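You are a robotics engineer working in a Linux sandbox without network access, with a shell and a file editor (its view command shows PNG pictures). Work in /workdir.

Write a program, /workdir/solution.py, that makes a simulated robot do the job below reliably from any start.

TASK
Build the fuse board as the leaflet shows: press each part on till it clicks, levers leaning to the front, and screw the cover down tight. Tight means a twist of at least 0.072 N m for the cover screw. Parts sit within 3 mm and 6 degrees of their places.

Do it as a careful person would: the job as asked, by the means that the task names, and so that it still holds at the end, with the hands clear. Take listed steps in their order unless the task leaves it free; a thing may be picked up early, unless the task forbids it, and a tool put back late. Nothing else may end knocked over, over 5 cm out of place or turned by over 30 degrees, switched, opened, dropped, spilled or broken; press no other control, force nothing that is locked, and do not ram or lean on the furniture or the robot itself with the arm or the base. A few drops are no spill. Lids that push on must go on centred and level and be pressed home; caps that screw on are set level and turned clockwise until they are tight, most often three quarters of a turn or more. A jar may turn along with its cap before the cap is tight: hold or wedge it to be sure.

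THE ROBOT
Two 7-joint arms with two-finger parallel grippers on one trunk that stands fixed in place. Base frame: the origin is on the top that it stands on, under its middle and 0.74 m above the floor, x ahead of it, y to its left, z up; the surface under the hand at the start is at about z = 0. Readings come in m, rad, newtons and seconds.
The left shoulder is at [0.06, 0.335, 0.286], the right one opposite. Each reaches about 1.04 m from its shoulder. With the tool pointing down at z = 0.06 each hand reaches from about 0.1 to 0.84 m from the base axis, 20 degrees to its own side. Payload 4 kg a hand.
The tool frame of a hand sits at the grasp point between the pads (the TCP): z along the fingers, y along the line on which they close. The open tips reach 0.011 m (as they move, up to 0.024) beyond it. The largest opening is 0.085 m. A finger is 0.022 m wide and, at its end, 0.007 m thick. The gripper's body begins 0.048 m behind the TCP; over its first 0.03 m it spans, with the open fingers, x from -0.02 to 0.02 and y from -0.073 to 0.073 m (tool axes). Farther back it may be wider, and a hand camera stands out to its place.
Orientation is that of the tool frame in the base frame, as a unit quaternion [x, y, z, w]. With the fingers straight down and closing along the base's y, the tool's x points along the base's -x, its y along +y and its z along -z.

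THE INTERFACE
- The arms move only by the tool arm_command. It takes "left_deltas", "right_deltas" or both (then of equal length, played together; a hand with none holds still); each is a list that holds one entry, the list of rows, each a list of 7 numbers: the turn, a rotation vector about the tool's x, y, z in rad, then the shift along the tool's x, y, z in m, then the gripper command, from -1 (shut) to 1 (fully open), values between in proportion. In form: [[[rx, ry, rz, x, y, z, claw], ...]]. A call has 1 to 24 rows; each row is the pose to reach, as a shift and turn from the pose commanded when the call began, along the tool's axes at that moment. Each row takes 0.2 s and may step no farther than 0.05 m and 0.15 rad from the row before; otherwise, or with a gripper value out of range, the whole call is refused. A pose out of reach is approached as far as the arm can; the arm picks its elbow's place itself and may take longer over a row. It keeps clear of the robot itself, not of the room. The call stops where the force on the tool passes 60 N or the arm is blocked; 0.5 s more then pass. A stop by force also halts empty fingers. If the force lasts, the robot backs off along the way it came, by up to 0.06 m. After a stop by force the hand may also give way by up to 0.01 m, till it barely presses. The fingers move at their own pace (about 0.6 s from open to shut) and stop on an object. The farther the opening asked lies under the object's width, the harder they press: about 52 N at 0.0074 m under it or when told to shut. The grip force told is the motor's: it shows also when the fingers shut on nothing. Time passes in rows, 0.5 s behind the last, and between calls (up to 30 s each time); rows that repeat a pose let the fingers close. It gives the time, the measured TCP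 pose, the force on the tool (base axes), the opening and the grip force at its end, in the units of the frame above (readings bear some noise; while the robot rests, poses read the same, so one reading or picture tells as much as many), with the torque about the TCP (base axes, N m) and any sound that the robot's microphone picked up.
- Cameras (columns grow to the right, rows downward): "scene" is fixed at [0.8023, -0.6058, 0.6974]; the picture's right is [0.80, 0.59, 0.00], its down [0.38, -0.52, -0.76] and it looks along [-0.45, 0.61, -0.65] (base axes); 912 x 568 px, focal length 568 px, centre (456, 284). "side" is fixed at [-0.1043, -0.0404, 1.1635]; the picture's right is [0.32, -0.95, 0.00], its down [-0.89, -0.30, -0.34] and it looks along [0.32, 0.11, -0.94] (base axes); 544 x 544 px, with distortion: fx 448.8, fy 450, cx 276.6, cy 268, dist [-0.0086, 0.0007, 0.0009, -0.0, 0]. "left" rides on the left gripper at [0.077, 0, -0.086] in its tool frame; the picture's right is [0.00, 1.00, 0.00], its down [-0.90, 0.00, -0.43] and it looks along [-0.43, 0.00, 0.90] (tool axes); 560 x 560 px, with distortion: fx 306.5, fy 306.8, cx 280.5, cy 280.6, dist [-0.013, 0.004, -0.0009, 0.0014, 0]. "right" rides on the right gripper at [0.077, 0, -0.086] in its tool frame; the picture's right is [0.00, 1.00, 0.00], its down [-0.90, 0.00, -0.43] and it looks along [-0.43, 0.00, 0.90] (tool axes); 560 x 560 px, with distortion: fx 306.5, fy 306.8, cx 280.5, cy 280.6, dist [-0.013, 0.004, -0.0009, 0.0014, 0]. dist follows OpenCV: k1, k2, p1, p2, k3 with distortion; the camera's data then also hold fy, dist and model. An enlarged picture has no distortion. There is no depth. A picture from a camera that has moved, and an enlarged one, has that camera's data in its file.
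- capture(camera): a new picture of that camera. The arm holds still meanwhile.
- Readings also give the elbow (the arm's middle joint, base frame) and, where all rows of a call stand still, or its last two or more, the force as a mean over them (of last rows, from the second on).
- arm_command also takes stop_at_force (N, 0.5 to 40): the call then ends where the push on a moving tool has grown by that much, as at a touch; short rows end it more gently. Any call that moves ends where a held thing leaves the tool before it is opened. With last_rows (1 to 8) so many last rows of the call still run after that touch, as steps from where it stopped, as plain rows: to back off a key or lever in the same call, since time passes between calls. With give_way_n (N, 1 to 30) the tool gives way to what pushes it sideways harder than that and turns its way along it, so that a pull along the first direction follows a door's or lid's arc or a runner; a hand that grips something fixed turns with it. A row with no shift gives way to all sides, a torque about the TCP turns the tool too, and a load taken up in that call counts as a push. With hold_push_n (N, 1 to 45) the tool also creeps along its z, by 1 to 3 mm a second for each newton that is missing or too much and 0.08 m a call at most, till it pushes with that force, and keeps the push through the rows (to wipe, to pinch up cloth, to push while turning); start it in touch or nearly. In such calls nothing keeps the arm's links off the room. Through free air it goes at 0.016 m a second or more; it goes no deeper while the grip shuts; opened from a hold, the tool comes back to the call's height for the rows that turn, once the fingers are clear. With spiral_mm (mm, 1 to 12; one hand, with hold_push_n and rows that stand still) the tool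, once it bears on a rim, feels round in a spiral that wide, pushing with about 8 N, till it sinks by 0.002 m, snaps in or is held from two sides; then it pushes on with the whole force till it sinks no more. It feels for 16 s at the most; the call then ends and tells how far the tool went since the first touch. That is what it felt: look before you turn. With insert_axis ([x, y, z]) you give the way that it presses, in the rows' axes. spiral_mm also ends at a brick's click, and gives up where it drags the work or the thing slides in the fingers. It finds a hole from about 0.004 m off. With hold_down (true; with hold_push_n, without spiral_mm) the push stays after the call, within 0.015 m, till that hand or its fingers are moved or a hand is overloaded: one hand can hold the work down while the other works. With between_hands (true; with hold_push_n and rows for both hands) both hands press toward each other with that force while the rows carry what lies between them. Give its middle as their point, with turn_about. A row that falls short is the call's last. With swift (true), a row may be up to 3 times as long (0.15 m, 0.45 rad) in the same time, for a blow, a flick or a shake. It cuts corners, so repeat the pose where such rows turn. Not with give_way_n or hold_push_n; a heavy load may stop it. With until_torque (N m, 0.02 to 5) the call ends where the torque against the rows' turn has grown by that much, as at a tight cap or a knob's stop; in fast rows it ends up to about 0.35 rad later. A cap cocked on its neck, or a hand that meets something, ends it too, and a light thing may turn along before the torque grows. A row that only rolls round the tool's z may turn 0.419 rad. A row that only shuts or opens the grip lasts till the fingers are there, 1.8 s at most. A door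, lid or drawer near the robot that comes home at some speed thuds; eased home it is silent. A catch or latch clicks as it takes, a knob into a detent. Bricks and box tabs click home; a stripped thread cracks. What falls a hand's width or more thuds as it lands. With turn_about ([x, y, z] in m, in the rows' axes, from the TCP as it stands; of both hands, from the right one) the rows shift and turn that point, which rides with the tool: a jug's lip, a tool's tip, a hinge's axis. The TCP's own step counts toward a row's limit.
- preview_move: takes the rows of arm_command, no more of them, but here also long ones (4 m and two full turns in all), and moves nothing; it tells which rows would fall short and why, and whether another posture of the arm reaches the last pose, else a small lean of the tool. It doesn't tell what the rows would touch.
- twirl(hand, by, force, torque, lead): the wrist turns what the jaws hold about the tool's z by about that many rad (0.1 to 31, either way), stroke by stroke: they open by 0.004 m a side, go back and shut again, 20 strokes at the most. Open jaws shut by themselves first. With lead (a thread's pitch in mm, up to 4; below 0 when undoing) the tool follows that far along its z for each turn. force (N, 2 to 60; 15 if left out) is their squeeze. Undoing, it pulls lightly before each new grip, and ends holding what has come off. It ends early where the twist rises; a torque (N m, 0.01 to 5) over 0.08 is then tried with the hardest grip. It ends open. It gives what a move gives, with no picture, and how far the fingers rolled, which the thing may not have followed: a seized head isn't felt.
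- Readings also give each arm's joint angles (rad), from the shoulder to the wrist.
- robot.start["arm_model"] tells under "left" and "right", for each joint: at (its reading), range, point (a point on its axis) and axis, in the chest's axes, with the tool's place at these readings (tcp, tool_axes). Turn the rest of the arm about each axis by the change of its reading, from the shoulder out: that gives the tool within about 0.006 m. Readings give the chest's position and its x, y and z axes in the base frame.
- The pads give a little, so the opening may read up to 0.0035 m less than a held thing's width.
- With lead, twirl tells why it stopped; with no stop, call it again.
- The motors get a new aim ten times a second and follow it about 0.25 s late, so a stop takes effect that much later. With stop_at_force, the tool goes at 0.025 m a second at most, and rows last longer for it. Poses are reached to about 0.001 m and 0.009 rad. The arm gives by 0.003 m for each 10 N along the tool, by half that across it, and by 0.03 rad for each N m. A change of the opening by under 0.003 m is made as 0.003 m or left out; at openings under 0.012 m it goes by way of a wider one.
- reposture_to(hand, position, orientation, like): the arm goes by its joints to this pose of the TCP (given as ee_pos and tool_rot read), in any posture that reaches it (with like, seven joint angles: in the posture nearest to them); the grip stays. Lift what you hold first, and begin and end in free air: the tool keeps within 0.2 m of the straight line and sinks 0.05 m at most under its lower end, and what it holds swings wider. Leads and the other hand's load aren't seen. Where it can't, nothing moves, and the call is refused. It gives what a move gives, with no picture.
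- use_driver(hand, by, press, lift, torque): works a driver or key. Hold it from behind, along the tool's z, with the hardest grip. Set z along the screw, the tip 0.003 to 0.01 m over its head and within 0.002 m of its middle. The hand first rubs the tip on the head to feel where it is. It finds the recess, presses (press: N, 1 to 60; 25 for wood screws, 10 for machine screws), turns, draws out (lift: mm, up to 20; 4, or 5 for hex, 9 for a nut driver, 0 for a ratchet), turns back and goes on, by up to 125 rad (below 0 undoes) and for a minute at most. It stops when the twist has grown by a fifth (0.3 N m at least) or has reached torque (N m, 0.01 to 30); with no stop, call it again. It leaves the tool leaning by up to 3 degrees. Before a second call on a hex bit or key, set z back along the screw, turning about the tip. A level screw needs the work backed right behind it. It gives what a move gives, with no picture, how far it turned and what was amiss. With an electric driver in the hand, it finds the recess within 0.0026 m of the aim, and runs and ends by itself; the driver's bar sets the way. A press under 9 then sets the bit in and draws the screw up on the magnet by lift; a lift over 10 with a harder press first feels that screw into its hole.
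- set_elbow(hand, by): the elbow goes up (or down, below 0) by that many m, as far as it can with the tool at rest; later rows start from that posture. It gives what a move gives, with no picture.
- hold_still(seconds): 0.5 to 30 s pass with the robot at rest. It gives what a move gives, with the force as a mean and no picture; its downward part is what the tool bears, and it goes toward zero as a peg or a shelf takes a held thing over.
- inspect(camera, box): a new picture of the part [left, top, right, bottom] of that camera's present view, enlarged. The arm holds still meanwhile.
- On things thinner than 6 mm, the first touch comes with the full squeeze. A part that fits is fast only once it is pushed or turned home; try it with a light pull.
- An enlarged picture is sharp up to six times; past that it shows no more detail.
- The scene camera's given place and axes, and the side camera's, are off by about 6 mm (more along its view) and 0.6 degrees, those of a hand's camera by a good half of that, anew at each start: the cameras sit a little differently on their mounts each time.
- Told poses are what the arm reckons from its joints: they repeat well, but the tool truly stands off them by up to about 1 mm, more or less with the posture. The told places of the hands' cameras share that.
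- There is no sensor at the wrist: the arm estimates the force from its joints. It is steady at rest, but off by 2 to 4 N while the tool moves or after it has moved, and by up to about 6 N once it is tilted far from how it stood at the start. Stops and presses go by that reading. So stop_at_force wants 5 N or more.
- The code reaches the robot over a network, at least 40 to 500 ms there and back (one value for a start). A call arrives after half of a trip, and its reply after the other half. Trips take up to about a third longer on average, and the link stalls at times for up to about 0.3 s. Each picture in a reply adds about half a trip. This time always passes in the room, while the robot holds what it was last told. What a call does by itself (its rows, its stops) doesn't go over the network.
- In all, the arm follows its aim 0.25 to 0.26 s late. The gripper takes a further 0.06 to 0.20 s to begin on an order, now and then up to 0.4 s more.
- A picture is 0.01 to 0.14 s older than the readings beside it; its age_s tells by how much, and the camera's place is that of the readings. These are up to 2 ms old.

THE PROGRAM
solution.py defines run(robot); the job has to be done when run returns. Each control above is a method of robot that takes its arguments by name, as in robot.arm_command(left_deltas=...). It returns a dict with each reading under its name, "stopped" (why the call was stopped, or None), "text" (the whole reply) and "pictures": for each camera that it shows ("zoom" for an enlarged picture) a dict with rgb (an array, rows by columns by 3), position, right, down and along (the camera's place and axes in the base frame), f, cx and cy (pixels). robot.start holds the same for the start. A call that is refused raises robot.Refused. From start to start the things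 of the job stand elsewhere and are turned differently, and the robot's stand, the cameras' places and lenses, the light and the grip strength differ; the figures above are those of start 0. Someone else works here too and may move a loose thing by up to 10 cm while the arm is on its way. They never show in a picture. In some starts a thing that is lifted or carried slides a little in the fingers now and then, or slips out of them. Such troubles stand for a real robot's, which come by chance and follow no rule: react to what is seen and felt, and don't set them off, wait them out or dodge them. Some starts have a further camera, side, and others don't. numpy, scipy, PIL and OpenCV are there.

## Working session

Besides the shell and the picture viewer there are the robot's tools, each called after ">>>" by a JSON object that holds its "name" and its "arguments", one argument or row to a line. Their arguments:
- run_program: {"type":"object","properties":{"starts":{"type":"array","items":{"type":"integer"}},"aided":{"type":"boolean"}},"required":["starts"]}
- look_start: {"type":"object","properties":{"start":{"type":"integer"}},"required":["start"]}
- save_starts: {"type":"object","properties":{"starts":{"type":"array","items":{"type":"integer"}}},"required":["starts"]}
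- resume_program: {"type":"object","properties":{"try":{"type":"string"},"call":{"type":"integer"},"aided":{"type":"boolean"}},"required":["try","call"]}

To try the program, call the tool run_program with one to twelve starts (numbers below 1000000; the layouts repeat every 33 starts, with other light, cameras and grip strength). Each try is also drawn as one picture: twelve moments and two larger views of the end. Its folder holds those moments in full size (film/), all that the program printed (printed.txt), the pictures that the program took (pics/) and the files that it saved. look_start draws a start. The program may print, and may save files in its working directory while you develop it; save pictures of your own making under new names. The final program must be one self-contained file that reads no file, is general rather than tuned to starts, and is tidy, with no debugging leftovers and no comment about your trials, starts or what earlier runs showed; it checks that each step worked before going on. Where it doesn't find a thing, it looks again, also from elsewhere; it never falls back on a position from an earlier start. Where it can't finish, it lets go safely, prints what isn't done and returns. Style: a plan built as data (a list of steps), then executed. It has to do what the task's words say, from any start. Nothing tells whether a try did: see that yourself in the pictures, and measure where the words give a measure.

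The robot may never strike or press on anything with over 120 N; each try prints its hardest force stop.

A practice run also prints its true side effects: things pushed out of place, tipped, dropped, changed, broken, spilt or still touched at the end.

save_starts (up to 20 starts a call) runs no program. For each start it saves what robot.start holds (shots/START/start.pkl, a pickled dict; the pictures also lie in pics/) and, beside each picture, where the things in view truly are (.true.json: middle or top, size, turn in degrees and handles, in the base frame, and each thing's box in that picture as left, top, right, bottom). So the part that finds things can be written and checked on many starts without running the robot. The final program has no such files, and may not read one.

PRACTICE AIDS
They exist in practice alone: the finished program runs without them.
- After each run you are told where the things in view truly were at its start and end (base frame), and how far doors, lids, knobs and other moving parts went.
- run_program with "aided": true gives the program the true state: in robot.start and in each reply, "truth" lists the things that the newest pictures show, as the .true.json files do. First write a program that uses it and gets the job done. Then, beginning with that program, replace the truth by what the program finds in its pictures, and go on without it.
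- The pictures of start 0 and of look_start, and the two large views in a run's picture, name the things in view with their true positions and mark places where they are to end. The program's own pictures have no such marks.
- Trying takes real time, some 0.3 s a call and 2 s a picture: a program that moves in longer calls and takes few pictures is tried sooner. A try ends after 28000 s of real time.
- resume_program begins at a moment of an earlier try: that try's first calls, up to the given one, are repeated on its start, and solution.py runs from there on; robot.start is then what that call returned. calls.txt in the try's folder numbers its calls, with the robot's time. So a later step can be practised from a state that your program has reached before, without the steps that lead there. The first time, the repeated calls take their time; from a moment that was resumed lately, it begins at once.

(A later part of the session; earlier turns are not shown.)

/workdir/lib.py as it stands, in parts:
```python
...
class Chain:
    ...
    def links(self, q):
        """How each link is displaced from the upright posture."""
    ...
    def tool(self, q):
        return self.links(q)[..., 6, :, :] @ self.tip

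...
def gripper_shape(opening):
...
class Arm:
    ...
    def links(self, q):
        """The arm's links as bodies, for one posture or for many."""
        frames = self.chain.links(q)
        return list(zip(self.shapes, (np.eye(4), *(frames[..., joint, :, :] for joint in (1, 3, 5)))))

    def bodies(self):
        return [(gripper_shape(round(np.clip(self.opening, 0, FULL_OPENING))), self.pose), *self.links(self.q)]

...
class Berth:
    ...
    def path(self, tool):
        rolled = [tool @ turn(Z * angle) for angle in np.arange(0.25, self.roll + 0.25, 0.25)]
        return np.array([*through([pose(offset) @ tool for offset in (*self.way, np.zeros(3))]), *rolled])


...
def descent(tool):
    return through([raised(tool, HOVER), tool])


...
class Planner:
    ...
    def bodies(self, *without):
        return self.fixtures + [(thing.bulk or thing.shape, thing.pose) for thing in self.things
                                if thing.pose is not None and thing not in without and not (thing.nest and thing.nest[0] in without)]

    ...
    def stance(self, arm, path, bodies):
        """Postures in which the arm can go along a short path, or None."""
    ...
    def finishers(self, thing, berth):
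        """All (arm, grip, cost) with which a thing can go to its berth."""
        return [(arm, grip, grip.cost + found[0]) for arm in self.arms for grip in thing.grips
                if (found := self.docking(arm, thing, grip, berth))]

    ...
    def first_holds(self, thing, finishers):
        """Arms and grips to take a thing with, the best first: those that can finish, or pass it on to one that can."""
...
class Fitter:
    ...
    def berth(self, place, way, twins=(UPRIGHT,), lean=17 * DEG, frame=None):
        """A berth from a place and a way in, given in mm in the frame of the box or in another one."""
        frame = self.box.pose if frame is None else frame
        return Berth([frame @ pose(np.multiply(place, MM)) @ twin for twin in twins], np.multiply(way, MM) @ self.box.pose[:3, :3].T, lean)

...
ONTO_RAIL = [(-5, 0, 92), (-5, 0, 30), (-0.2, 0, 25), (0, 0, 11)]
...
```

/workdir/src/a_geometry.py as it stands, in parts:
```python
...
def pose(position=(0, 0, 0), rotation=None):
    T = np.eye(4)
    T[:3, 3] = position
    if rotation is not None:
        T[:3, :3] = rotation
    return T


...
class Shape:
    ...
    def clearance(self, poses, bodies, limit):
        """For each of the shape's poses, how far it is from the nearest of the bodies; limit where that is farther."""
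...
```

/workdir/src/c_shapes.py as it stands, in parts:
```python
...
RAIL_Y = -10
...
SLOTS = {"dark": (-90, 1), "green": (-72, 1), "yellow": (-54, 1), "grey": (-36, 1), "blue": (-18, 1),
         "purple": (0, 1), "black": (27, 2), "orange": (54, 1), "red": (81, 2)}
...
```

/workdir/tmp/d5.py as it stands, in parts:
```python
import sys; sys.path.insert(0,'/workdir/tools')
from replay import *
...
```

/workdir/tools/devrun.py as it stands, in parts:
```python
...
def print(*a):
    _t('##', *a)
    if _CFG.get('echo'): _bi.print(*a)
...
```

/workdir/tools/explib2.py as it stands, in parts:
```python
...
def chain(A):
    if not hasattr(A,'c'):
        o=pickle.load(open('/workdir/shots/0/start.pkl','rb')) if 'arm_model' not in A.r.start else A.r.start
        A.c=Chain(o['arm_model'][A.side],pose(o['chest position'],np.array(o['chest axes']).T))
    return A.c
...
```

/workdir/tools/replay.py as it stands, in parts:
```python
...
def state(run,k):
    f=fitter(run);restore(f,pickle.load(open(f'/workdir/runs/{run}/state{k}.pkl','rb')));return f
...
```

```bash
cd /workdir && cat src/k_fitter.py src/e_things.py
```

```text
# ---------------------------------------------------------------- the steps of the job

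HARDEST_PUSH = 52                   # newtons
TWIST = 0.3                         # N m to which the screws are done up: well over the noise of the reading
DRIVER_PUSH = 12                    # newtons
STROKE, STROKES = 270 * DEG, 14     # of the screwdriver
UNWIND = 3 * DEG                    # by which it is turned back to free its tip
RECESS = 3 * MM                     # how deep that goes into a head
COVER_TOP = 37                      # mm
SEATED = 2.4 * MM, 4 * DEG          # how far from its place a part may be seen to sit
HEAD = np.array([0, 0, 20 * MM])    # the top of a screw
SCREW_DEPTH = 13                    # mm by which a screw sinks into its hole before it is turned


class Landing:
    """Guides a thing to its berth under the eyes of both hands, measuring it against a fixed anchor."""

    def __init__(self, hands, thing, berth, anchor, span=0.11):
        self.hands, self.scout, self.thing, self.berth, self.anchor, self.span = hands, hands.scout, thing, berth, anchor, span
        self.arm, self.target = hands.bring(thing, berth)
        foot = thing.shape.skin[thing.shape.skin[:, 2] < 0.051]
        self.marks = foot[::len(foot) // 40]
        self.helper = hands.pilot.watch(self.arm, self.target, apply(self.target, self.marks))
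        self.tool, self.top, self.resting = self.target @ self.arm.grip.pose, self.arm.pose[2, 3], self.arm.force

    @property
    def height(self):
        """Of the thing above its place."""
        return self.arm.pose[2, 3] - self.tool[2, 3]

    def leave(self):
        self.arm.rise(max(self.top - self.arm.pose[2, 3], 0))

    def back_out(self, reason):
        self.leave()
        raise Snag(f"the {self.thing.name} {reason}")

    def views(self, *arms):
        here, there = (apply(T, self.marks.mean(0)) for T in (self.thing.pose, self.target))
        return [self.scout.look(arm, (here + there) / 2, self.span + np.linalg.norm(here - there) / 2) for arm in arms if arm]

    def locate(self):
        """Finds where the held thing is, and so where the tool has to go. Gives the thing's pose."""
        if not self.arm.grips(self.arm.grip):
            self.back_out("is no longer held as it was")
        whole, _ = self.hands.see_load(self.arm)
        own = self.views(self.arm) if self.anchor.shape.radius < SMALL else [whole]
        seen = self.scout.gauge(self.thing, own + self.views(self.helper), self.anchor, self.arm)
        self.tool = self.target @ inv(seen.pose) @ self.arm.pose
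        return seen.pose

    def descend(self):
        """Takes the thing along its way, and holds it exactly at the last point of that."""
        arm, way = self.arm, self.berth.way
        self.locate()
        if not self.hands.planner.docking(arm, self.thing, arm.grip, replace(self.berth, poses=[self.target])):
            self.back_out("has slid in the fingers")
        arm.go(pose(way[0]) @ self.tool)
        arm.trim(pose(way[0]) @ self.tool)
        arm.heard = ""
        for offset in way[1:]:
            if arm.feel(pose(offset) @ self.tool, TOUCH):
                self.back_out(f"met something {self.height / MM:.0f} mm above its place")
        self.align()

    def align(self):
        arm, offset = self.arm, pose(self.berth.way[-1])
        for _ in range(3):
            errors = np.abs(apply(self.locate(), self.marks) - apply(offset @ self.target, self.marks)).max(0)
            if errors.max() > 9 * MM:
                self.back_out("has slid in the fingers")
            if np.all(errors < (0.6 * MM, 0.6 * MM, 2 * MM)):
                break
            arm.play([offset @ self.tool])
            arm.trim(offset @ self.tool)
        self.resting = arm.force

    def touch(self, force=7):
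        """Goes straight down till it touches, or is a little under the place."""
        self.arm.feel(raised(self.arm.pose, -self.height - 5 * MM), force, 1.5 * MM)

    def press(self):
        """Pushes straight down, ever harder, till there is a click. Tells whether there was one."""
        arm = self.arm
        self.touch()
        for push in range(15, 2 * HARDEST_PUSH, 7):
            if "snap" in arm.heard or arm.force[2] - self.resting[2] > HARDEST_PUSH:
                break
            arm.bear(min(push, HARDEST_PUSH + 6), self.resting)
        arm.ease(self.resting)
        return "snap" in arm.heard

    def release(self):
        """Lets go, and finds how the thing then sits."""
        self.arm.ease(self.resting)
        self.hands.let_go(self.arm, self.arm.grip.width + SLACK, self.target)
        self.thing.loose, self.thing.seen = False, None
        seen = self.scout.gauge(self.thing, self.views(self.arm, self.helper), self.anchor)
        self.thing.pose = seen.pose
        return seen


class Winder:
    """Turns a screw with the driver that a hand holds to its head."""

    def __init__(self, arm, screw, lowest):
        self.arm, self.screw, self.lowest = arm, screw, lowest
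        self.aim, self.twists = self.tip, []

    @property
    def tip(self):
        return self.arm.load.pose[:3, 3]

    def push(self, rows):
        self.arm.step([np.eye(4)] * rows, hold_push_n=DRIVER_PUSH)

    def tight(self):
        """Whether two readings show a twist well over what has been usual."""
        usual = np.median(self.twists)
        if self.arm.torque[2] < usual + TWIST:
            return False
        self.push(2)
        return self.arm.torque[2] > usual + 0.8 * TWIST

    def stroke(self):
        """Presses the tip into the head and turns. Tells whether the screw is then tight, and where the tip has been."""
        arm, screw = self.arm, self.screw
        self.push(6)
        tips = [self.tip]
        for _ in range(9):
            self.twists.append(arm.torque[2])
            stopped, head = arm.roll(STROKE / 9, hold_push_n=DRIVER_PUSH), apply(screw.pose, HEAD)
            if stopped or not arm.grips(arm.grip) or np.linalg.norm((self.tip - head)[:2]) > 4 * MM:
                raise Snag(f"the screwdriver has slid off the {screw.name}")
            screw.pose = raised(screw.pose, np.clip(self.tip[2] + RECESS, self.lowest, head[2]) - head[2])
            if self.tight():
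                return True, tips
            tips.append(self.tip)
        return False, tips

    def wind(self):
        arm = self.arm
        for _ in range(STROKES):
            tight, tips = self.stroke()
            arm.roll(-UNWIND)
            if tight:
                return
            recess = next(tip for tip in tips if tip[2] < tips[-1][2] + MM)
            lift = (recess - self.aim) * (1, 1, 0) + 12 * MM * arm.load.pose[:3, 2]
            arm.step([pose(share * lift @ arm.pose[:3, :3]) for share in (0.5, 1)])
            self.aim = recess
            for _ in range(2):
                arm.roll((UNWIND - STROKE) / 2)
        raise Snag(f"the {self.screw.name} doesn't get tight")


class Fitter:
    def __init__(self, robot, things):
        self.things = {thing.name: thing for thing in things}
        self.arms, self.box = [Arm(robot, "left"), Arm(robot, "right")], self.things["box"]
        self.planner = Planner(self.arms, self.box, things, [(shape, np.eye(4)) for shape in mast_shapes()])
        self.pilot = Pilot(self.planner)
        self.scout = Scout(self.planner, self.pilot)
        self.hands = Hands(self.planner, self.pilot, self.scout)

    def berth(self, place, way, twins=(UPRIGHT,), lean=17 * DEG, frame=None):
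        """A berth from a place and a way in, given in mm in the frame of the box or in another one."""
        frame = self.box.pose if frame is None else frame
        return Berth([frame @ pose(np.multiply(place, MM)) @ twin for twin in twins], np.multiply(way, MM) @ self.box.pose[:3, :3].T, lean)

    def beside(self, thing, place):
        """The place of a module, moved left as far as its neighbour needs."""
        places = np.subtract(place, np.outer(np.arange(0, 2.1, 0.4), X))
        fitted = [(other.shape, other.pose) for other in self.things.values() if other.part and not other.loose and other is not self.box]
        rooms = thing.shape.clearance(self.box.pose @ np.array([pose(each * MM) for each in places]), fitted, SNUG)
        return places[np.argmax(np.minimum(rooms, -0.3 * MM))]

    def survey(self):
        self.scout.survey()

    def press_on(self, name, place, way, twins=(UPRIGHT,)):
        landing = Landing(self.hands, self.things[name], self.berth(place, way, twins), self.box)
        landing.descend()
        if not landing.press():
            landing.back_out("didn't click")
        landing.release()

    def press_on_rail(self, name, place, way):
        self.press_on(name, self.beside(self.things[name], place), way)

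    def put_on_cover(self, name, place, way):
        landing = Landing(self.hands, self.things[name], self.berth(place, way, lean=35 * DEG), self.box, span=0.19)
        landing.descend()
        landing.touch(TOUCH)
        landing.release()

    def set_screw(self, name, hole, way):
        screw, hole = self.things[name], self.things["cover"].pose @ pose(np.multiply(hole, MM))
        berth = self.berth((0, 0, 4 - SCREW_DEPTH), way, ROUND, 47 * DEG, hole)
        arm, target = self.hands.bring(screw, berth)
        error, support = self.scout.centre(arm, disc_shape(3.4), hole)
        tool = (error if support > 0.6 else UPRIGHT) @ target @ arm.grip.pose
        arm.go(pose(berth.way[-1]) @ tool)
        arm.seek(8, 6)
        if arm.pose[2, 3] > tool[2, 3] + 2.5 * MM or not arm.grips(arm.grip):
            arm.rise(berth.way[0][2])
            raise Snag(f"the {name} doesn't go into its hole")
        self.hands.let_go(arm, arm.grip.width + SLACK, hole @ shift(z=-SCREW_DEPTH * MM))
        error, support = self.scout.centre(arm, screw.shape, screw.pose)
        if support < 0.45 or np.linalg.norm(error[:3, 3]) > 4 * MM:
            screw.pose = None
            raise Snag(f"the {name} isn't seen in its hole")
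        screw.loose = False

    def over_head(self, screw, driver, way):
        """The most upright berth in which the driver can turn a screw; if possible, in the hand that has it."""
        head, holder = apply(screw.pose, HEAD), self.hands.holder(driver)
        berths = [Berth([pose(head) @ turn(unit(np.cross(Z, arm.chain.shoulder - head)) * lean * DEG) @ spun
                         for arm in self.arms[:2 if lean else 1] for spun in ROUND], np.multiply(way, MM), 15 * DEG, STROKE + 0.2)
                  for lean in (0, 3, 6, 9)]
        kept = (berth for berth in berths if holder and self.planner.docking(holder, driver, holder.grip, berth))
        for berth in itertools.chain(kept, (berth for berth in berths if self.planner.finishers(driver, berth))):
            return berth
        raise Stuck(f"the {screw.name} is out of the screwdriver's reach")

    def tighten(self, name, way):
        screw, driver = self.things[name], self.things["screwdriver"]
        landing = Landing(self.hands, driver, self.over_head(screw, driver, way), screw, span=0.04)
        landing.descend()
        self.pilot.park(self.planner.other(landing.arm))
        landing.touch(5)
        try:
            Winder(landing.arm, screw, self.things["cover"].pose[2, 3] + (COVER_TOP + 2) * MM).wind()
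        finally:
            landing.leave()

    def put_back(self, name):
        tool = self.things[name]
        places = tool.home @ np.array([shift(y=aside * MM) for aside in (0, -8, 8, -16, 16)])
        place = places[np.argmax(tool.shape.clearance(places, self.planner.bodies(tool), 0.07))]
        self.hands.set_down(*self.hands.bring(tool, Berth([place], np.array([HOVER * Z]), 66 * DEG)))

    def withdraw(self):
        for arm in self.arms:
            self.pilot.park(arm)

    def give_up(self):
        """Sets down what the hands hold and takes them away, as far as that can be done."""
        for arm in self.arms * 2:
            for action in (self.hands.put_aside, self.hands.lay_down):
                with suppress(Snag, Stuck):
                    if arm.load:
                        action(arm)
        for arm in self.arms:
            with suppress(Snag):
                self.pilot.park(arm)


# ---------------------------------------------------------------- the things, how they lie and how they can be held

UPRIGHT = np.eye(4)
HALF_TURN = turn(Z * math.pi)
ROUND = [turn(Z * angle * DEG) for angle in range(0, 360, 15)]


@dataclass
class Grip:
    pose: np.ndarray                # the tool in the frame of the thing
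    width: int                      # mm between the pads when they hold
    ready: int                      # mm between them before and after
    cost: float


@dataclass(eq=False)
class Thing:
    name: str
    shape: Shape
    rests: list                     # the ways in which it usually lies on the bench
    grips: list = field(default_factory=list)
    tumbles: list = ()              # the ways in which it may lie after a fall
    bulk: Shape = None              # what to keep clear of, where that is more than its shape
    pose: np.ndarray = None
    loose: bool = True
    part: bool = True               # of the fuse board, so that it needn't stay where it is
    seen: Sighting = None           # how it was last found on the bench
    home: np.ndarray = None         # where it lay when it was first picked up
    nest: tuple = None              # the thing in which it stands, and its pose in that

    @cached_property
    def templates(self):
        return [Template(self.shape, rest) for rest in (*self.rests, *self.tumbles)]

    def template_at(self, at):
        """The template for the way up that the thing has at a pose, or None."""
        return next((template for template in self.templates if at[2, :3] @ template.rest[2, :3] > 0.9), None)

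    @property
    def middle(self):
        return apply(self.pose, self.shape.middle)


def grips(tip, closing, approach, leans, width, spare, cost=0.0):
    """Grips whose fingertips reach down to tip (mm), leaning both ways about the closing axis, the camera on either side."""
    found = []
    for lean, k in itertools.product(sorted({*leans, *(-lean for lean in leans)}), (1, -1)):
        z = spin(closing, lean * DEG) @ approach
        aside = z - (z @ approach) * approach
        place = tip + 12 * aside - 9.5 * np.linalg.norm(aside) * approach - fingertip(width) * z
        found.append(Grip(pose(place * MM, np.column_stack([np.cross(k * closing, z), k * closing, z])),
                          width, width + spare, cost + (lean / 50) ** 2))
    return found


def lying(shape, axis, degrees):
    """The pose of a shape that is tipped about an axis and lies on the bench, its middle over the origin."""
    tipped = turn(axis * degrees * DEG) @ pose(-shape.middle)
    return raised(tipped, -shape.lowest(tipped))


def module(name, colour):
    shape, width = module_shape(colour), SLOTS[colour][1]
    nose = [grip for x in (0, -6, 6) for grip in grips((x, 0, 52.5), Y, -Z, range(0, 91, 15), 45, 15, abs(x) / 20)]
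    sides = [grip for approach in spin(X, np.arange(8) * 45 * DEG) @ Z
             for grip in grips((0, 0, 36) + 5 * approach, X, approach, (0,), width * PITCH, 15, 1.5)]
    ends = [grip for y in (-35, 35) for k in (-1, 1) for grip in grips((k * (shape.high[0] / MM - 4), y, 25), Z, k * X, (0,), 50, 15, 2.5)]
    flat, endwise = ([lying(shape, axis, k * 90) for k in (-1, 1)] for axis in (Y, X))
    rests, tumbles = ([UPRIGHT, *flat], endwise) if width > 1 else ([UPRIGHT], flat + endwise)
    return Thing(name, shape, rests, nose + sides + ends, tumbles)


def bar(name, colour):
    shape = bar_shape(colour)
    brass = [grip for x in (0, -8, 8, -16, 16) for grip in grips((x, 0, 18.3), Y, -Z, (0, 15), 9, 20, abs(x) / 30)]
    side = [grip for x in (-28, 28) for k in (-1, 1) for grip in grips((x, -5.5 * k, 12.2), Z, -k * Y, (0, 20, 40), 25, 20)]
    base = [grip for x in (-26, 26) for grip in grips((x, 0, 11), Y, Z, (0, 20), 16, 18, 1)]
    return Thing(name, shape, [lying(shape, X, 90)], brass + side + base, [UPRIGHT, lying(shape, X, 180)])


def busbar():
    shape = busbar_shape()
    top = [grip for x in (0, -18, 18) for grip in grips((x, -9.85, 11), Y, -Z, (0, 15, 30, 42, 53, 62), 10, 10, abs(x) / 20)]
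    edge = [grip for x in (-36, 36) for grip in grips((x, -12.5, 9.5), Z, -Y, (0, 20), 19, 16, 1)]
    under = [grip for x in (-36, 36) for grip in grips((x, -9.85, 6.5), Y, Z, (0, 20), 10, 10, 1)]
    return Thing("busbar", shape, [UPRIGHT], top + edge + under, [lying(shape, X, 90), lying(shape, X, 180)])


def cover():
    return Thing("cover", cover_shape(), [UPRIGHT], grips((0, RAIL_Y, 39), Y, -Z, range(0, 61, 15), 56, 18))


def screw(name, holder, x):
    shape = screw_shape()
    head = [replace(grip, pose=spun @ grip.pose) for spun in ROUND[:12] for grip in grips((0, 0, 14), Y, -Z, (0, 15, 30, 45), 9, 13)]
    aslant = grips((-2, 0, 18), Y, -X, (35, 45, 55, 65), 9, 13, 1)
    return Thing(name, shape, [], head + aslant, [lying(shape, -Y, 83)], nest=(holder, shift(x * MM, 0, 6 * MM)))


def driver():
    across = [replace(grip, pose=turn(Z * roll * DEG) @ grip.pose) for roll in (0, -10, 10, -20, 20)
              for grip in grips((abs(roll) / 4 - 8, 0, 116), Y, -X, (0, 20, 40), 26, 11, abs(roll) / 25)]
    behind = grips((0, 0, 148), Y, -Z, (0,), 33, 22)
    return Thing("screwdriver", driver_shape(), [shift(z=11.5 * MM) @ turn(-Y * 86 * DEG) @ shift(z=-102 * MM)], across + behind, part=False)
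```

```bash
cd /workdir && ls runs | tail -8; cat tools/tr.sh; W=210 tools/tr.sh 042_start1 392 412
```

```text
038_start0
039_start0
040_start0
041_start0
042_start0
042_start1
042_start16
042_start2
#!/bin/bash
# tr.sh RUN from to : trace lines for calls from..to
awk -v a=$2 -v b=$3 '{s=$1; gsub(/\[/,"",s); if (s+0>=a && s+0<=b) print}' /workdir/runs/$1/trace.txt | sed -e 's/stopped in row \([0-9]*\).*changed by as much.*/STOP\1/' -e "s/{'stop_at_force': np.float64(\([0-9.]*\))}/saf\1/" -e "s/{'stop_at_force': \([0-9.]*\)}/saf\1/" -e 's/  */ /g' -e 's/\[ /[/g' | cut -c1-${W:-170}
[392 700s] l mv 1 [306.2 109.8 91.4] F [-0.8 1.1 7.5] op 44.8 g 59.6
[393 700s] l mv 1 [306.2 109.6 90.1] F [-1.3 1.7 13.1] op 44.8 g 59.0
[394 701s] l mv 1 [306.3 109.8 87. ] F [-1. 0.7 17.3] op 44.8 g 59.9 heard: snap
[395 702s] l mv 1 [306.3 110. 87. ] F [0.7 -1.3 4.3] op 44.8 g 59.4
[396 703s] l mv 1 [306.3 110.2 87. ] F [1.4 -3. -2.3] op 44.8 g 59.4
[397 704s] l mv 2 [305.9 110.7 88. ] F [0.7 0.2 -0.7] op 51.9 g 0.0
[398 706s] l mv 4 [305.6 110.6 148.2] F [0.6 -1.6 -1. ] op 51.9 g 0.1
[399 706s] look left 95
[399 706s] ## seat 0.74 [0.3 0.7 1.1] [0.3 -0.1 0. ] anch [-0.1 -0.2 0.1] true [0. 0.1 0. ]
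[399 706s] ## STEP 8 press on the grey breaker
[400 710s] l mv 11 [130.1 -224.4 137.3] F [-0.7 0.4 -2.4] op 60.1 g 0.1 q [1.2 0.6 -0.4 1.6 0.2 0.7 0.1] left hand out of reach, approached as far as the arm can: row 10 (row 10: the arm would meet the other ar
[401 711s] l mv 1 [130.5 -223.5 137.5] F [-1. 1.1 -2.2] op 60.1 g 0.0 left hand out of reach, approached as far as the arm can: row 1 (row 1: the arm would meet the other arm; short by 0.005 m and 0.0 rad)
[401 711s] ## the left arm fell short
[402 712s] l mv 2 [130.5 -223.5 137.4] F [-1. 1. -2.2] op 60.1 g 0.1
[403 713s] r mv 2 [622.5 -447.7 535.2] F [1.4 0. -0.2] op 85.3 g 0.0
[404 714s] l mv 2 [130.5 -223.5 137.4] F [-1. 1.1 -2.2] op 60.1 g 0.0 left hand out of reach, approached as far as the arm can: row 1 (row 1: the arm would meet the other arm; short by 0.006 m and 0.0 rad)
[405 715s] l mv 1 [130.5 -223.5 137.4] F [-1. 1. -2.2] op 60.1 g 0.1 left hand out of reach, approached as far as the arm can: row 1 (row 1: the arm would meet the other arm; short by 0.006 m and 0.0 rad)
[405 715s] ## the left arm fell short
[406 716s] l mv 2 [130.5 -223.5 137.4] F [-1. 1. -2.2] op 60.1 g 0.0
[407 718s] r mv 2 [622.5 -447.7 535.2] F [1.6 0.4 -0.1] op 85.3 g 0.0
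[408 719s] l mv 2 [130.5 -223.5 137.4] F [-0.9 1. -2.2] op 60.1 g 0.0 left hand out of reach, approached as far as the arm can: row 1 (row 1: the arm would meet the other arm; short by 0.006 m and 0.0 rad)
[409 720s] l mv 1 [130.5 -223.5 137.4] F [-0.9 1. -2.2] op 60.1 g 0.1 left hand out of reach, approached as far as the arm can: row 1 (row 1: the arm would meet the other arm; short by 0.006 m and 0.0 rad)
[409 720s] ## the left arm fell short
[410 721s] l mv 2 [130.5 -223.5 137.4] F [-0.8 1. -2.2] op 60.1 g 0.0
[411 722s] r mv 2 [622.5 -447.7 535.2] F [1.7 0.3 -0.2] op 85.3 g 0.0
[412 724s] l mv 2 [130.5 -223.5 137.4] F [-0.9 1. -2.2] op 60.1 g 0.0 left hand out of reach, approached as far as the arm can: row 1 (row 1: the arm would meet the other arm; short by 0.006 m and 0.0 rad)
```

```bash
cd /workdir && cat tools/devrun.py | head -150; cat tools/replay.py
```

```text
# ================================================================ development harness
import pickle as _pk, time as _tm, os as _os, sys as _sys, traceback as _tb, builtins as _bi, resource as _rs
_CFG = eval(open('/workdir/tmp/cfg.txt').read())
_LOG = open('trace.txt', 'w'); _ST = dict(calls=0, t=0.0, pic=None, truth={}, fitter=None); _VIEWS = []
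np.set_printoptions(precision=1, suppress=True, linewidth=200)
def _t(*a): _bi.print(f"[{_ST['calls']} {_ST['t']:.0f}s]", *a, file=_LOG, flush=True)
def print(*a):
    _t('##', *a)
    if _CFG.get('echo'): _bi.print(*a)
class _Spy:
    def __init__(s, r): s.r, s.Refused, s.start = r, r.Refused, r.start
    def __getattr__(s, n):
        def f(**k):
            _ST['calls'] += 1
            o = getattr(s.r, n)(**k); _ST['t'] = o.get('time_s', _ST['t'])
            for t in o.get('truth') or []: _ST['truth'][t['name']] = t
            side = k.get('hand') or k.get('camera') or ('left' if 'left_deltas' in k else 'right')
            if side not in ('left', 'right'): return o
            _ST.setdefault('tz', []).append(o.get(side + '_wrist_torque', [0] * 3)[2])
            rows = k.get(side + '_deltas', [[]])[0]
            extra = [l for l in o['text'].split('\n') if not l.startswith(('left_', 'right_', 'chest', 'time_s', 'left j', 'right j'))]
            if n not in ('capture', 'inspect'):
                _t(' ', side[0], n.replace('arm_command', 'mv'), len(rows), {a: b for a, b in k.items() if a not in ('left_deltas', 'right_deltas', 'hand', 'position', 'orientation', 'like')} or '',
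                   np.array(o[side + '_ee_pos']) * 1000, 'F', np.array(o[side + '_ft_force']), 'op %.1f' % (o[side + '_opening'] * 1000), 'g', o[side + '_gripper_force'], *(['Tz %.2f' % o[side + '_wrist_torque'][2]] if 'hold_push_n' in k else []),
                   *(['q', np.array(o[side + '_joint angles'])] if len(rows) > 6 and not k.get('stop_at_force') or not rows else []), *extra)
            return o
        return f
def _wrap(cls, name, after):
    old = getattr(cls, name)
    def new(self, *a, **k):
        t = _tm.process_time(); r = old(self, *a, **k); after(self, r, _tm.process_time() - t, *a, **k); return r
    setattr(cls, name, new)
def _state(f):
    return dict(things={t.name: (t.pose, t.loose, t.seen and (t.seen.grade, next(i for i, x in enumerate(t.templates) if x is t.seen.template), t.seen.shown), t.nest is not None, t.home) for t in f.planner.things},
                arms=[(a.mount.copy(), a.load and a.load.name, a.grip and vars(a.grip), a.claw, a.pose, a.q, a.opening) for a in f.arms], bench=f.planner.bench,
                fix=[(s.vertices, T) for s, T in f.planner.fixtures[2:]], calls=_ST['calls'], extra={k: v for k, v in vars(f).items() if isinstance(v, (dict, set)) and k != 'things'})
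def _restore(f, S):
    for t in f.planner.things:
        t.pose, t.loose, s, nest, t.home = S['things'][t.name]; t.nest = t.nest if nest else None
        t.seen = s and Sighting(s[0], t.pose, t.templates[s[1]], s[2])
    for a, (m, load, grip, claw, *_) in zip(f.arms, S['arms']):
        a.mount[:] = m; a.claw = claw; a.load = load and f.things[load]; a.grip = grip and Grip(**grip)
    f.planner.bench = S['bench']; f.planner.fixtures += [(Shape([('', v)]), T) for v, T in S['fix']]; _ST['calls'] = S['calls']; vars(f).update(S.get('extra', {}))
def _looked(self, v, dt, arm, *a, **k):
    _t('  look', arm.side, len(_VIEWS)); _VIEWS.append(0)
    pic = dict(v.picture, rgb=cv2.imencode('.png', v.picture['rgb'])[1])
    _pk.dump(dict(pic=pic, side=arm.side, state=_state(_ST['fitter']), truth=dict(_ST['truth'])), open('views/%03d.pkl' % (len(_VIEWS) - 1), 'wb'))
def _found(self, r, dt, things, *a, **k): _t('  find %.1fs' % dt, *[f"{t.name}:{t.seen.grade:.2f}@{t.middle * 1000}" if t in r else t.name + ':NONE' for t in things])
def _sensed(self, r, dt, arm, *a, **k):
    near = min(arm.load.grips, key=lambda g: np.dot(gap(g.pose, arm.grip.pose), (1, .03))); D = inv(near.pose @ shift(z=.02)) @ arm.grip.pose @ shift(z=.02)
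    _t('  in hand %.1fs' % dt, arm.load.name, 'support %.2f' % r, D[:3, 3] * 1000, rotvec(D) / DEG)
_wrap(Scout, 'look', _looked); _wrap(Scout, 'find', _found); _wrap(Scout, 'sense_load', _sensed)
_wrap(Scout, 'anchor', lambda s, r, dt, v, t: _ST.setdefault('anch', []).append('None' if r is None else str((apply(r, t.middle) - t.middle) @ t.pose[:3, :3] * 1000)))
_oldinit = Landing.__init__
def _init(self, *a, **k): _ST['L'] = self; _oldinit(self, *a, **k); _t('  helper', self.helper and (self.helper.side, (self.helper.pose[:3, 2] @ self.target[:3, :3]).round(1)))
Landing.__init__ = _init
def _gauged(s, r, dt, thing, views, anchor, holder=None):
    T = _ST['L'].target if 'L' in _ST else thing.pose; B = s.box.pose[:3, :3]; tr = _ST['truth'].get(_TN.get(thing.name, thing.name))
    _t('  gauge' if holder else '## seat', '%.2f' % r.support, (r.pose - T)[:3, 3] @ B * 1000, rotvec(r.pose @ inv(T)) @ B / DEG, 'anch', *_ST.pop('anch', []),
       *(['true', (tr['centre'] - apply(T, thing.shape.middle)) @ B * 1000] if tr else []))
_TN = {'green bar': 'green terminal bar', 'blue bar': 'blue terminal bar', 'isolator': 'main isolator', 'blank': 'blank module', 'cover': 'fuse board cover', 'screwdriver': 'green screwdriver'}
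_wrap(Scout, 'gauge', _gauged)
_wrap(Scout, 'centre', lambda s, r, dt, *a: _t('  centre', r[0][:3, 3] * 1000, '%.2f' % r[1]))
_wrap(Winder, 'stroke', lambda s, r, dt, *a: _t('  stroke', r[0], 'z', np.array([t[2] for t in r[1]])[[0, -1]] * 1000, 'xy', (r[1][0] - apply(s.screw.pose, HEAD))[:2] * 1000))
_wrap(Winder, 'wind', lambda s, r, dt, *a: _t('## wound', len(s.twists), 'max %.2f' % (max(_ST['tz'][-4:]) - np.median(s.twists))))
_wrap(Scout, 'calibrate', lambda s, r, dt, *a: _t('  cal', s.box.pose[:2, 3] * 1000, *[a.mount * 1000 for a in s.planner.arms]))
_wrap(Planner, 'route', lambda s, r, dt, *a: (r is None or dt > 1.5) and _t('  route %.1fs' % dt, 'NONE' if r is None else len(r)))
_wrap(Hands, 'approach', lambda s, r, dt, *a: _t('  approach %.1fs' % dt, r and (r[0].side, r[1].width, round(r[1].cost, 2), round(math.degrees(math.acos(min(1, -r[0].pose[2, 2])))))))
_carry = carry_out
def run(robot):
    _os.makedirs('views', exist_ok=True); t0 = _tm.time(); spy = _Spy(robot); first = 0; start = int(_os.getcwd().split('start')[-1])
    if 'resume' in _CFG:
        d, first = _CFG['resume']; spy.start = {**_pk.load(open(f'/workdir/runs/{d}/start.pkl', 'rb')), **{k: v for k, v in robot.start.items() if k != 'pictures'}}
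    _pk.dump(_pk.load(open(f'/workdir/runs/{d}/start.pkl', 'rb')) if first else dict(robot.start), open('start.pkl', 'wb'))
    f = _ST['fitter'] = Fitter(spy, make_things()); plan = make_plan(); snags = 0
    if first:
        o = _pk.load(open('start.pkl', 'rb'))
        for a in f.arms: a.camera = Arm(type('R', (), dict(start=o)), a.side).camera
        _restore(f, _pk.load(open(f'/workdir/runs/{d}/state{first}.pkl', 'rb')))
    try:
        if 'exp' in _CFG: return experiment(f, robot)
        for i, (label, action, arguments) in enumerate(plan):
            if i < first: continue
            _pk.dump(_state(f), open(f'state{i}.pkl', 'wb'))
            if i not in _CFG.get('steps', range(99)): continue
            if i >= _CFG.get('until', 99): break
            print('STEP', i, label); _carry(f, action, arguments)
        _t('## END')
    except Stuck as e:
        _t('## STUCK', e); _bi.print('STUCK', e)
        if hasattr(f, 'give_up'): f.give_up()
    except Exception: _t('## CRASH', _tb.format_exc()); _bi.print('CRASH')
    _t('## cpu %.0f wall %.0f mem %d' % (_tm.process_time(), _tm.time() - t0, _rs.getrusage(0).ru_maxrss // 1024))
from dev import *
TN={'green bar':'green terminal bar','blue bar':'blue terminal bar','isolator':'main isolator','blank':'blank module','cover':'fuse board cover','screwdriver':'green screwdriver'}
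_F={}
def restore(f,S):
    for t in f.planner.things:
        t.pose,t.loose,s,*m=S['things'].get(t.name,(None,t.loose,None))
        if m: t.nest=(f.things['screw holder'],shift(-.022 if 'left' in t.name else .022,0,.006)) if m[0] else None
        t.seen=s and Sighting(s[0],t.pose,t.templates[s[1]],s[2])
    for a,(m,load,grip,claw,P,q,op) in zip(f.arms,S['arms']):
        a.mount[:]=m;a.claw=claw;a.load=load and f.things[load];a.grip=grip and Grip(**grip);a.pose=P;a.q=q;a.opening=op
    f.planner.bench=S['bench'];f.planner.fixtures[2:]=[(Shape([('',v)]),T) for v,T in S['fix']]
def fitter(run):
    if run not in _F:
        st=pickle.load(open(f'/workdir/runs/{run}/start.pkl','rb'))
        _F[run]=Fitter(type('R',(),dict(start=st)),make_things())
    return _F[run]
def state(run,k):
    f=fitter(run);restore(f,pickle.load(open(f'/workdir/runs/{run}/state{k}.pkl','rb')));return f
def at(run,n):
    f=fitter(run);D=pickle.load(open(f'/workdir/runs/{run}/views/{n:03d}.pkl','rb'));restore(f,D['state'])
    arm=f.arms[D['side']=='right'];pic=dict(D['pic'],rgb=cv2.imdecode(D['pic']['rgb'],1))
    robot=[b for a in f.arms for b in a.bodies()]+[(s,np.eye(4)) for s in mast_shapes()]
    return f,arm,View(pic,arm.pose@arm.camera,arm.mount,robot),D['truth']
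def nviews(run): return len(glob.glob(f'/workdir/runs/{run}/views/*.pkl'))
def tru(T,name): 
    t=T.get(TN.get(name,name));return t and np.array(t['centre'])
def runs(p): return sorted((d.split('/')[-1] for d in glob.glob(f'/workdir/runs/{p}*')),key=lambda d:(d.split('_')[0],int(d.split('start')[1])))
```

```bash
cd /workdir && W=400 tools/tr.sh 042_start1 400 400; W=330 tools/tr.sh 042_start2 2 4; W=330 tools/tr.sh 042_start2 396 399; grep -h "out of reach" runs/04*/trace.txt runs/03*/trace.txt| sed -e 's/.*(row [0-9]*: //' -e 's/short by.*//' | sort | uniq -c; cat src/b_chain.py src/c_shapes_robot.py
```

```text
[400 710s] l mv 11 [130.1 -224.4 137.3] F [-0.7 0.4 -2.4] op 60.1 g 0.1 q [1.2 0.6 -0.4 1.6 0.2 0.7 0.1] left hand out of reach, approached as far as the arm can: row 10 (row 10: the arm would meet the other arm; short by 0.006 m and 0.0 rad)
[2 4s] r mv 8 [425.2 -642.3 450.2] F [0. 0.5 -0.9] op 85.1 g 0.1 q [-0.5 0.4 0.4 0.8 -0.2 1.9 -2.3]
[3 5s] l mv 11 [454.7 -60.5 449.1] F [-0.5 -0.3 -0.1] op 85.1 g 0.0 q [0.8 0.7 0.2 0.4 -0.2 2.1 2.4] left hand out of reach, approached as far as the arm can: row 1 (row 1: joint 6 at its end (1 is at the shoulder); short by 0.02 m and 0.122 rad)
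[3 5s] ## the left arm was stopped: it fell short
[4 6s] l mv 2 [454.7 -60.5 449.1] F [-0.6 -0.3 -0.3] op 85.1 g 0.0
[396 676s] r mv 11 [358.5 -96.9 630.3] F [-1. 0.9 -0.5] op 85.1 g 0.1 q [0.2 -0.1 -0. 1.1 -0.5 1.7 -0.5]
[397 678s] r mv 13 [140.7 104.1 460.1] F [0.3 -0.5 -1. ] op 85.1 g 0.0 q [1.1 0.3 -1. 1.2 0.8 1.7 -1.5] right hand out of reach, approached as far as the arm can: row 10 (row 10: the arm would meet the other arm; short by 0.005 m and 0.017 rad)
[397 678s] ## the right arm was stopped: it fell short
[398 680s] l mv 2 [305.7 34.8 177.3] F [0.4 1.7 -0.5] op 44.8 g 67.8
[399 681s] r mv 2 [140.3 104.4 459.9] F [-0.2 -0.8 0.1] op 85.1 g 0.1
      1 joint 6 at its end (1 is at the shoulder); 
      1 joint 6, 7 at its end (1 is at the shoulder); 
     15 the arm would meet the other arm; 


# ---------------------------------------------------------------- kinematics of one arm

SWIVELS = np.array([0, 20, -20, 40, -40, 60, -60, 80, -80]) * DEG
LIMIT_MARGIN = 0.06


def spin(axis, angles):
    """Rotation matrices about one axis, for an array of angles."""
    K = np.cross(np.eye(3), axis)
    angles = np.asarray(angles)[..., None, None]
    return np.eye(3) + np.sin(angles) * K + (1 - np.cos(angles)) * K @ K


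def wrap(angles):
    return (angles + math.pi) % (2 * math.pi) - math.pi


def ball_joint(R):
    """The angles about z, y and z that make up R."""
    return np.stack([np.arctan2(R[..., 1, 2], R[..., 0, 2]), np.arccos(np.clip(R[..., 2, 2], -1, 1)),
                     np.arctan2(R[..., 2, 1], -R[..., 2, 0])], -1)


class Chain:
    """The joints of an arm, re-based on the upright posture in which all of them read zero."""

    def __init__(self, model, chest):
        self.limits = np.array(model["range"])
        self.points, self.axes = apply(chest, model["point"]), unit(model["axis"]) @ chest[:3, :3].T
        self.tip = chest @ pose(model["tcp"], Rotation.from_matrix(np.array(model["tool_axes"]).T).as_matrix())
        upright = self.links(-np.array(model["at"]))
        self.points = np.array([apply(T, p) for T, p in zip(upright, self.points)])
        self.axes = np.array([T[:3, :3] @ a for T, a in zip(upright, self.axes)])
        self.tip = upright[6] @ self.tip
        self.signs = np.sign(self.axes[np.arange(7), [2, 1, 2, 1, 2, 1, 2]])
        self.shoulder = np.array([*self.points[0, :2], self.points[1, 2]])
        self.upper, self.fore, self.hand = np.diff([*self.points[[1, 3, 5], 2], self.tip[2, 3]])

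    def links(self, q):
        """How each link is displaced from the upright posture."""
        T = np.tile(np.eye(4), (*q.shape, 1, 1))
        for i, (point, axis) in enumerate(zip(self.points, self.axes)):
            R = spin(axis, q[..., i])
            T[..., i, :3, :3], T[..., i, :3, 3] = R, point - R @ point
            if i:
                T[..., i, :, :] = T[..., i - 1, :, :] @ T[..., i, :, :]
        return T

    def tool(self, q):
        return self.links(q)[..., 6, :, :] @ self.tip

    def step(self, q, goal):
        """The least joint motion that takes the tool to a nearby goal."""
        links = self.links(q)
        T = links[..., 6, :, :] @ self.tip
        axes = np.einsum("...ijk,ik->...ij", links[..., :3, :3], self.axes)
        points = np.einsum("...ijk,ik->...ij", links[..., :3, :3], self.points) + links[..., :3, 3]
        J = np.concatenate([np.cross(axes, T[..., None, :3, 3] - points), axes], -1)
        error = np.concatenate([goal[..., :3, 3] - T[..., :3, 3],
                                np.cross(T[..., :3, :3], goal[..., :3, :3], axis=-2).sum(-1) / 2], -1)
        return q + (J @ np.linalg.solve(np.swapaxes(J, -1, -2) @ J + 1e-5 * np.eye(6), error[..., None]))[..., 0]

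    def room(self, q):
        """How far the joint nearest to its end is from it."""
        return np.minimum(q - self.limits[:, 0], self.limits[:, 1] - q).min(-1)

    def follow(self, q, poses):
        """The postures that the arm takes along a dense list of poses, or None where it can't follow."""
        postures = []
        for T in poses:
            ahead = self.step(self.step(q, T), T)
            if np.abs(ahead - q).max() > 0.45 or self.room(ahead) < min(LIMIT_MARGIN, self.room(q) - 1e-3):
                return None
            postures.append(q := ahead)
        postures = np.array(postures)
        return postures if np.abs(self.tool(postures) - poses).max() < 2e-3 else None

    def postures(self, goals):
        """For each goal, postures with the elbow swung to several sides, and how awkward each one is."""
        R = goals[:, None, :3, :3] @ self.tip[:3, :3].T
        reach = goals[:, None, :3, 3] - self.hand * goals[:, None, :3, 2] - self.shoulder
        length = np.linalg.norm(reach, axis=-1, keepdims=True)
        ahead = reach / length
        side = unit(np.cross(Z, ahead))
        out = np.cos(SWIVELS)[:, None] * np.cross(ahead, side) + np.sin(SWIVELS)[:, None] * side
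        rise = np.clip((self.upper ** 2 + length ** 2 - self.fore ** 2) / (2 * self.upper * length), -1, 1)
        upper = rise * ahead + np.sqrt(1 - rise ** 2) * out
        hinge = np.cross(out, ahead)
        frame = np.stack([np.cross(hinge, upper), hinge, upper], -1)
        bend = np.arccos(np.clip((length ** 2 - self.upper ** 2 - self.fore ** 2) / (2 * self.upper * self.fore), -1, 1))
        wrist = np.swapaxes(frame @ spin(Y, bend[..., 0]), -1, -2) @ R
        q = np.concatenate([ball_joint(frame), np.broadcast_to(bend, (*frame.shape[:2], 1)), ball_joint(wrist)], -1)
        for joint in (1, 5):
            flipped = q.copy()
            flipped[..., joint] *= -1
            flipped[..., [joint - 1, joint + 1]] += math.pi
            q = np.concatenate([q, flipped], 1)
        q = wrap(q * self.signs)
        return q, np.where((self.room(q) > 2 * LIMIT_MARGIN) & (bend[..., 0] > 0.3), self.strain(q), np.inf)

    def strain(self, q):
        """A cost for joints near their ends, for a twisted upper arm or forearm, and for a long or sideways reach."""
        room = np.minimum(q - self.limits[:, 0], self.limits[:, 1] - q)
        return (4 * (np.clip(0.5 - room, 0, None) ** 2).sum(-1) + 0.4 * q[..., 2] ** 2 + 0.15 * q[..., 4] ** 2
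                + 2 * np.clip(1 - q[..., 3], 0, None) ** 2 + np.clip(np.abs(q[..., 0]) - 0.9, 0, None) ** 2)

    def settle(self, q, goal):
        for _ in range(4):
            q = self.step(q, goal)
        return q


# ---------------------------------------------------------------- the robot's own shape, in mm

CAMERA = np.array([0.077, 0, -0.086])
FULL_OPENING = 85


def fingertip(opening):
    """How far the fingertips reach beyond the tool's origin at an opening."""
    return math.sqrt(57.5 ** 2 - (opening / 2 - 5.7) ** 2) - 33


@cache
def gripper_shape(opening):
    tip, half = fingertip(opening), opening / 2
    solids = [block("", both(20), both(37), (-85, -48)), rod("", 0, 0, 39, (-150, -80), 8),
              block("", (-58, -30), both(22), (-118, -83)), block("", (30, 96), both(22), (-116, -88)),
              block("", (0, 86), both(46), (-182, -142))]
    for k in (-1, 1):
        solids += [hull("", block("", both(11), (k * half, k * (half + 7)), (tip - 37.5, tip - 2)),
                        block("", both(9), (k * half, k * (half + 7)), (tip - 2, tip))),
                   hull("", block("", both(7.5), (k * (half + 6), k * (half + 13.5)), (tip - 9, tip - 6)),
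                        block("", both(7.5), (k * (half + 6), k * (half + 15.5)), (tip - 40, tip - 38))),
                   hull("", block("", both(15), (k * (half + 6), k * (half + 36)), (tip - 50, tip - 38)),
                        block("", both(16), (k * 30, k * (62 + 11 * opening / FULL_OPENING)), (-80, -64))),
                   hull("", block("", both(19.5), (k * (half + 2), k * (half + 22)), (tip - 52, tip - 40)),
                        block("", both(19.5), (k * 8, k * 25), (-70, -60)))]
    return Shape(solids)


def mast_shapes():
    """The camera mast that stands between the arms."""
    return [Shape([rod("", 0, 0, (53, 53, 45), (0, 45, 85), 12)]),
            Shape([block("", (-110, 66), both(31), (70, 112)), hull("", rod("", -25, 0, 24, (100,), 8), rod("", -190, 0, 24, (1100,), 8))])]


def link_shapes(chain):
    """The foot, upper arm, forearm and wrist of an arm that stands upright."""
    x, y, heights = *chain.points[3, :2] / MM, chain.points[:, 2] / MM
    spans = ((52, 0, heights[1] + 48), (56, heights[1] + 48, heights[3] + 48), (52, heights[3] - 48, heights[5] + 38),
             (44, heights[5] - 38, heights[6]))
    return [Shape([rod("", x, y, radius, (low, high), 8)]) for radius, low, high in spans]
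```

```bash
cd /workdir && cat > tmp/c1.py <<'E'
import sys; sys.path.insert(0,'/workdir/tools')
from replay import *
def rep(f,arm,q,op):
    other=f.planner.other(arm); T=arm.chain.tool(q)
    mine=[('hand',gripper_shape(op),T)]+[(n,s,P) for n,(s,P) in zip(['foot','upper','fore','wrist'],arm.links(q))]
    for n,s,P in mine:
        print(n,[round(s.clearance(P[None],[b],0.2)[0]*1000) for b in other.bodies()], [round(s.clearance(P[None],[b],0.2)[0]*1000) for b in f.planner.fixtures[:2]])
f=state('042_start1',8)
a=f.arms[0]; o=f.arms[1]
print(o.q,o.parked, f.things['grey breaker'].middle)
g=f.things['grey breaker']
for arm,grip in itertools.islice(f.planner.first_holds(g,f.planner.finishers(g,f.berth((SLOTS['grey'][0],RAIL_Y,9),ONTO_RAIL))),5):
    T=g.pose@grip.pose; print(arm.side,T[:3,3]*1000,T[:3,2].round(2),T[:3,0].round(2),grip.width)
    al=f.planner.stance(arm,descent(T),f.planner.bodies(g))
    o=f.planner.other(arm); o.q=o.parked; o.pose=o.chain.tool(o.q)
    print(al[0]); rep(f,arm,al[0],60)
E
python tmp/c1.py; grep -n "would meet" runs/0[0-3]*/trace.txt runs/04[01]*/trace.txt| cut -c1-260 | head
```

```text
[-0.46  0.27 -0.4   0.99  0.17  1.31 -0.1 ] [-0.21  0.25 -0.    1.   -0.    1.3  -0.  ] [ 0.13 -0.24  0.04]
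left [ 127.15 -228.62   76.2 ] [-0.04 -0.26 -0.97] [-0.16 -0.95  0.26] 45
[ 1.06  0.68 -0.55  1.62  0.43  0.7  -0.03]
hand [200, 5, 23, 200, 200] [122, 112]
foot [200, 200, 200, 200, 200] [200, 200]
upper [200, 200, 200, 200, 200] [200, 200]
fore [200, 101, 87, 199, 200] [200, 171]
wrist [200, 66, 64, 163, 200] [184, 151]
left [ 127.15 -228.62   76.2 ] [-0.04 -0.26 -0.97] [ 0.16  0.95 -0.26] 45
[ 1.4   0.61 -0.    1.64 -0.14  0.65 -2.71]
hand [200, 34, 55, 200, 200] [104, 84]
foot [200, 200, 200, 200, 200] [200, 200]
upper [200, 200, 200, 200, 200] [200, 146]
fore [200, 93, 87, 200, 200] [200, 144]
wrist [200, 70, 66, 152, 200] [175, 149]
left [ 126.18 -234.54   76.2 ] [-0.04 -0.26 -0.97] [-0.16 -0.95  0.26] 45
[ 1.07  0.69 -0.54  1.6   0.42  0.7  -0.03]
hand [200, 0, 19, 200, 200] [122, 116]
foot [200, 200, 200, 200, 200] [200, 200]
upper [200, 200, 200, 200, 200] [200, 200]
fore [200, 98, 82, 195, 200] [200, 171]
wrist [200, 62, 58, 157, 200] [189, 151]
left [ 126.18 -234.54   76.2 ] [-0.04 -0.26 -0.97] [ 0.16  0.95 -0.26] 45
[ 1.41  0.62 -0.    1.62 -0.13  0.66 -2.72]
hand [200, 29, 51, 200, 200] [104, 86]
foot [200, 200, 200, 200, 200] [200, 200]
upper [200, 200, 200, 200, 200] [200, 144]
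fore [200, 88, 81, 197, 200] [200, 143]
wrist [200, 65, 60, 148, 200] [180, 149]
left [ 127.15 -228.62   76.2 ] [-0.04 -0.26 -0.97] [-0.16 -0.95  0.26] 45
[ 1.06  0.68 -0.55  1.62  0.43  0.7  -0.03]
hand [200, 5, 23, 200, 200] [122, 112]
foot [200, 200, 200, 200, 200] [200, 200]
upper [200, 200, 200, 200, 200] [200, 200]
fore [200, 101, 87, 199, 200] [200, 171]
wrist [200, 66, 64, 163, 200] [184, 151]
runs/031_start0/trace.txt:250:[226 406s]   r mv 9  [ 57.5 207.4 218.9] F [ 1.5 -1.6 -1.9] op 85.1 g 0.0 q [ 1.3  0.6 -0.3  1.4  0.1  1.1  1. ] right hand out of reach, approached as far as the arm can: row 8 (row 8: the arm would meet the other arm; short by 0
runs/031_start0/trace.txt:251:[227 407s]   r mv 1  [ 58.1 207.3 219.6] F [ 1.4 -2.7 -0.9] op 85.1 g 0.1 right hand out of reach, approached as far as the arm can: row 1 (row 1: the arm would meet the other arm; short by 0.011 m and 0.0 rad) stops so far: 1, th
```

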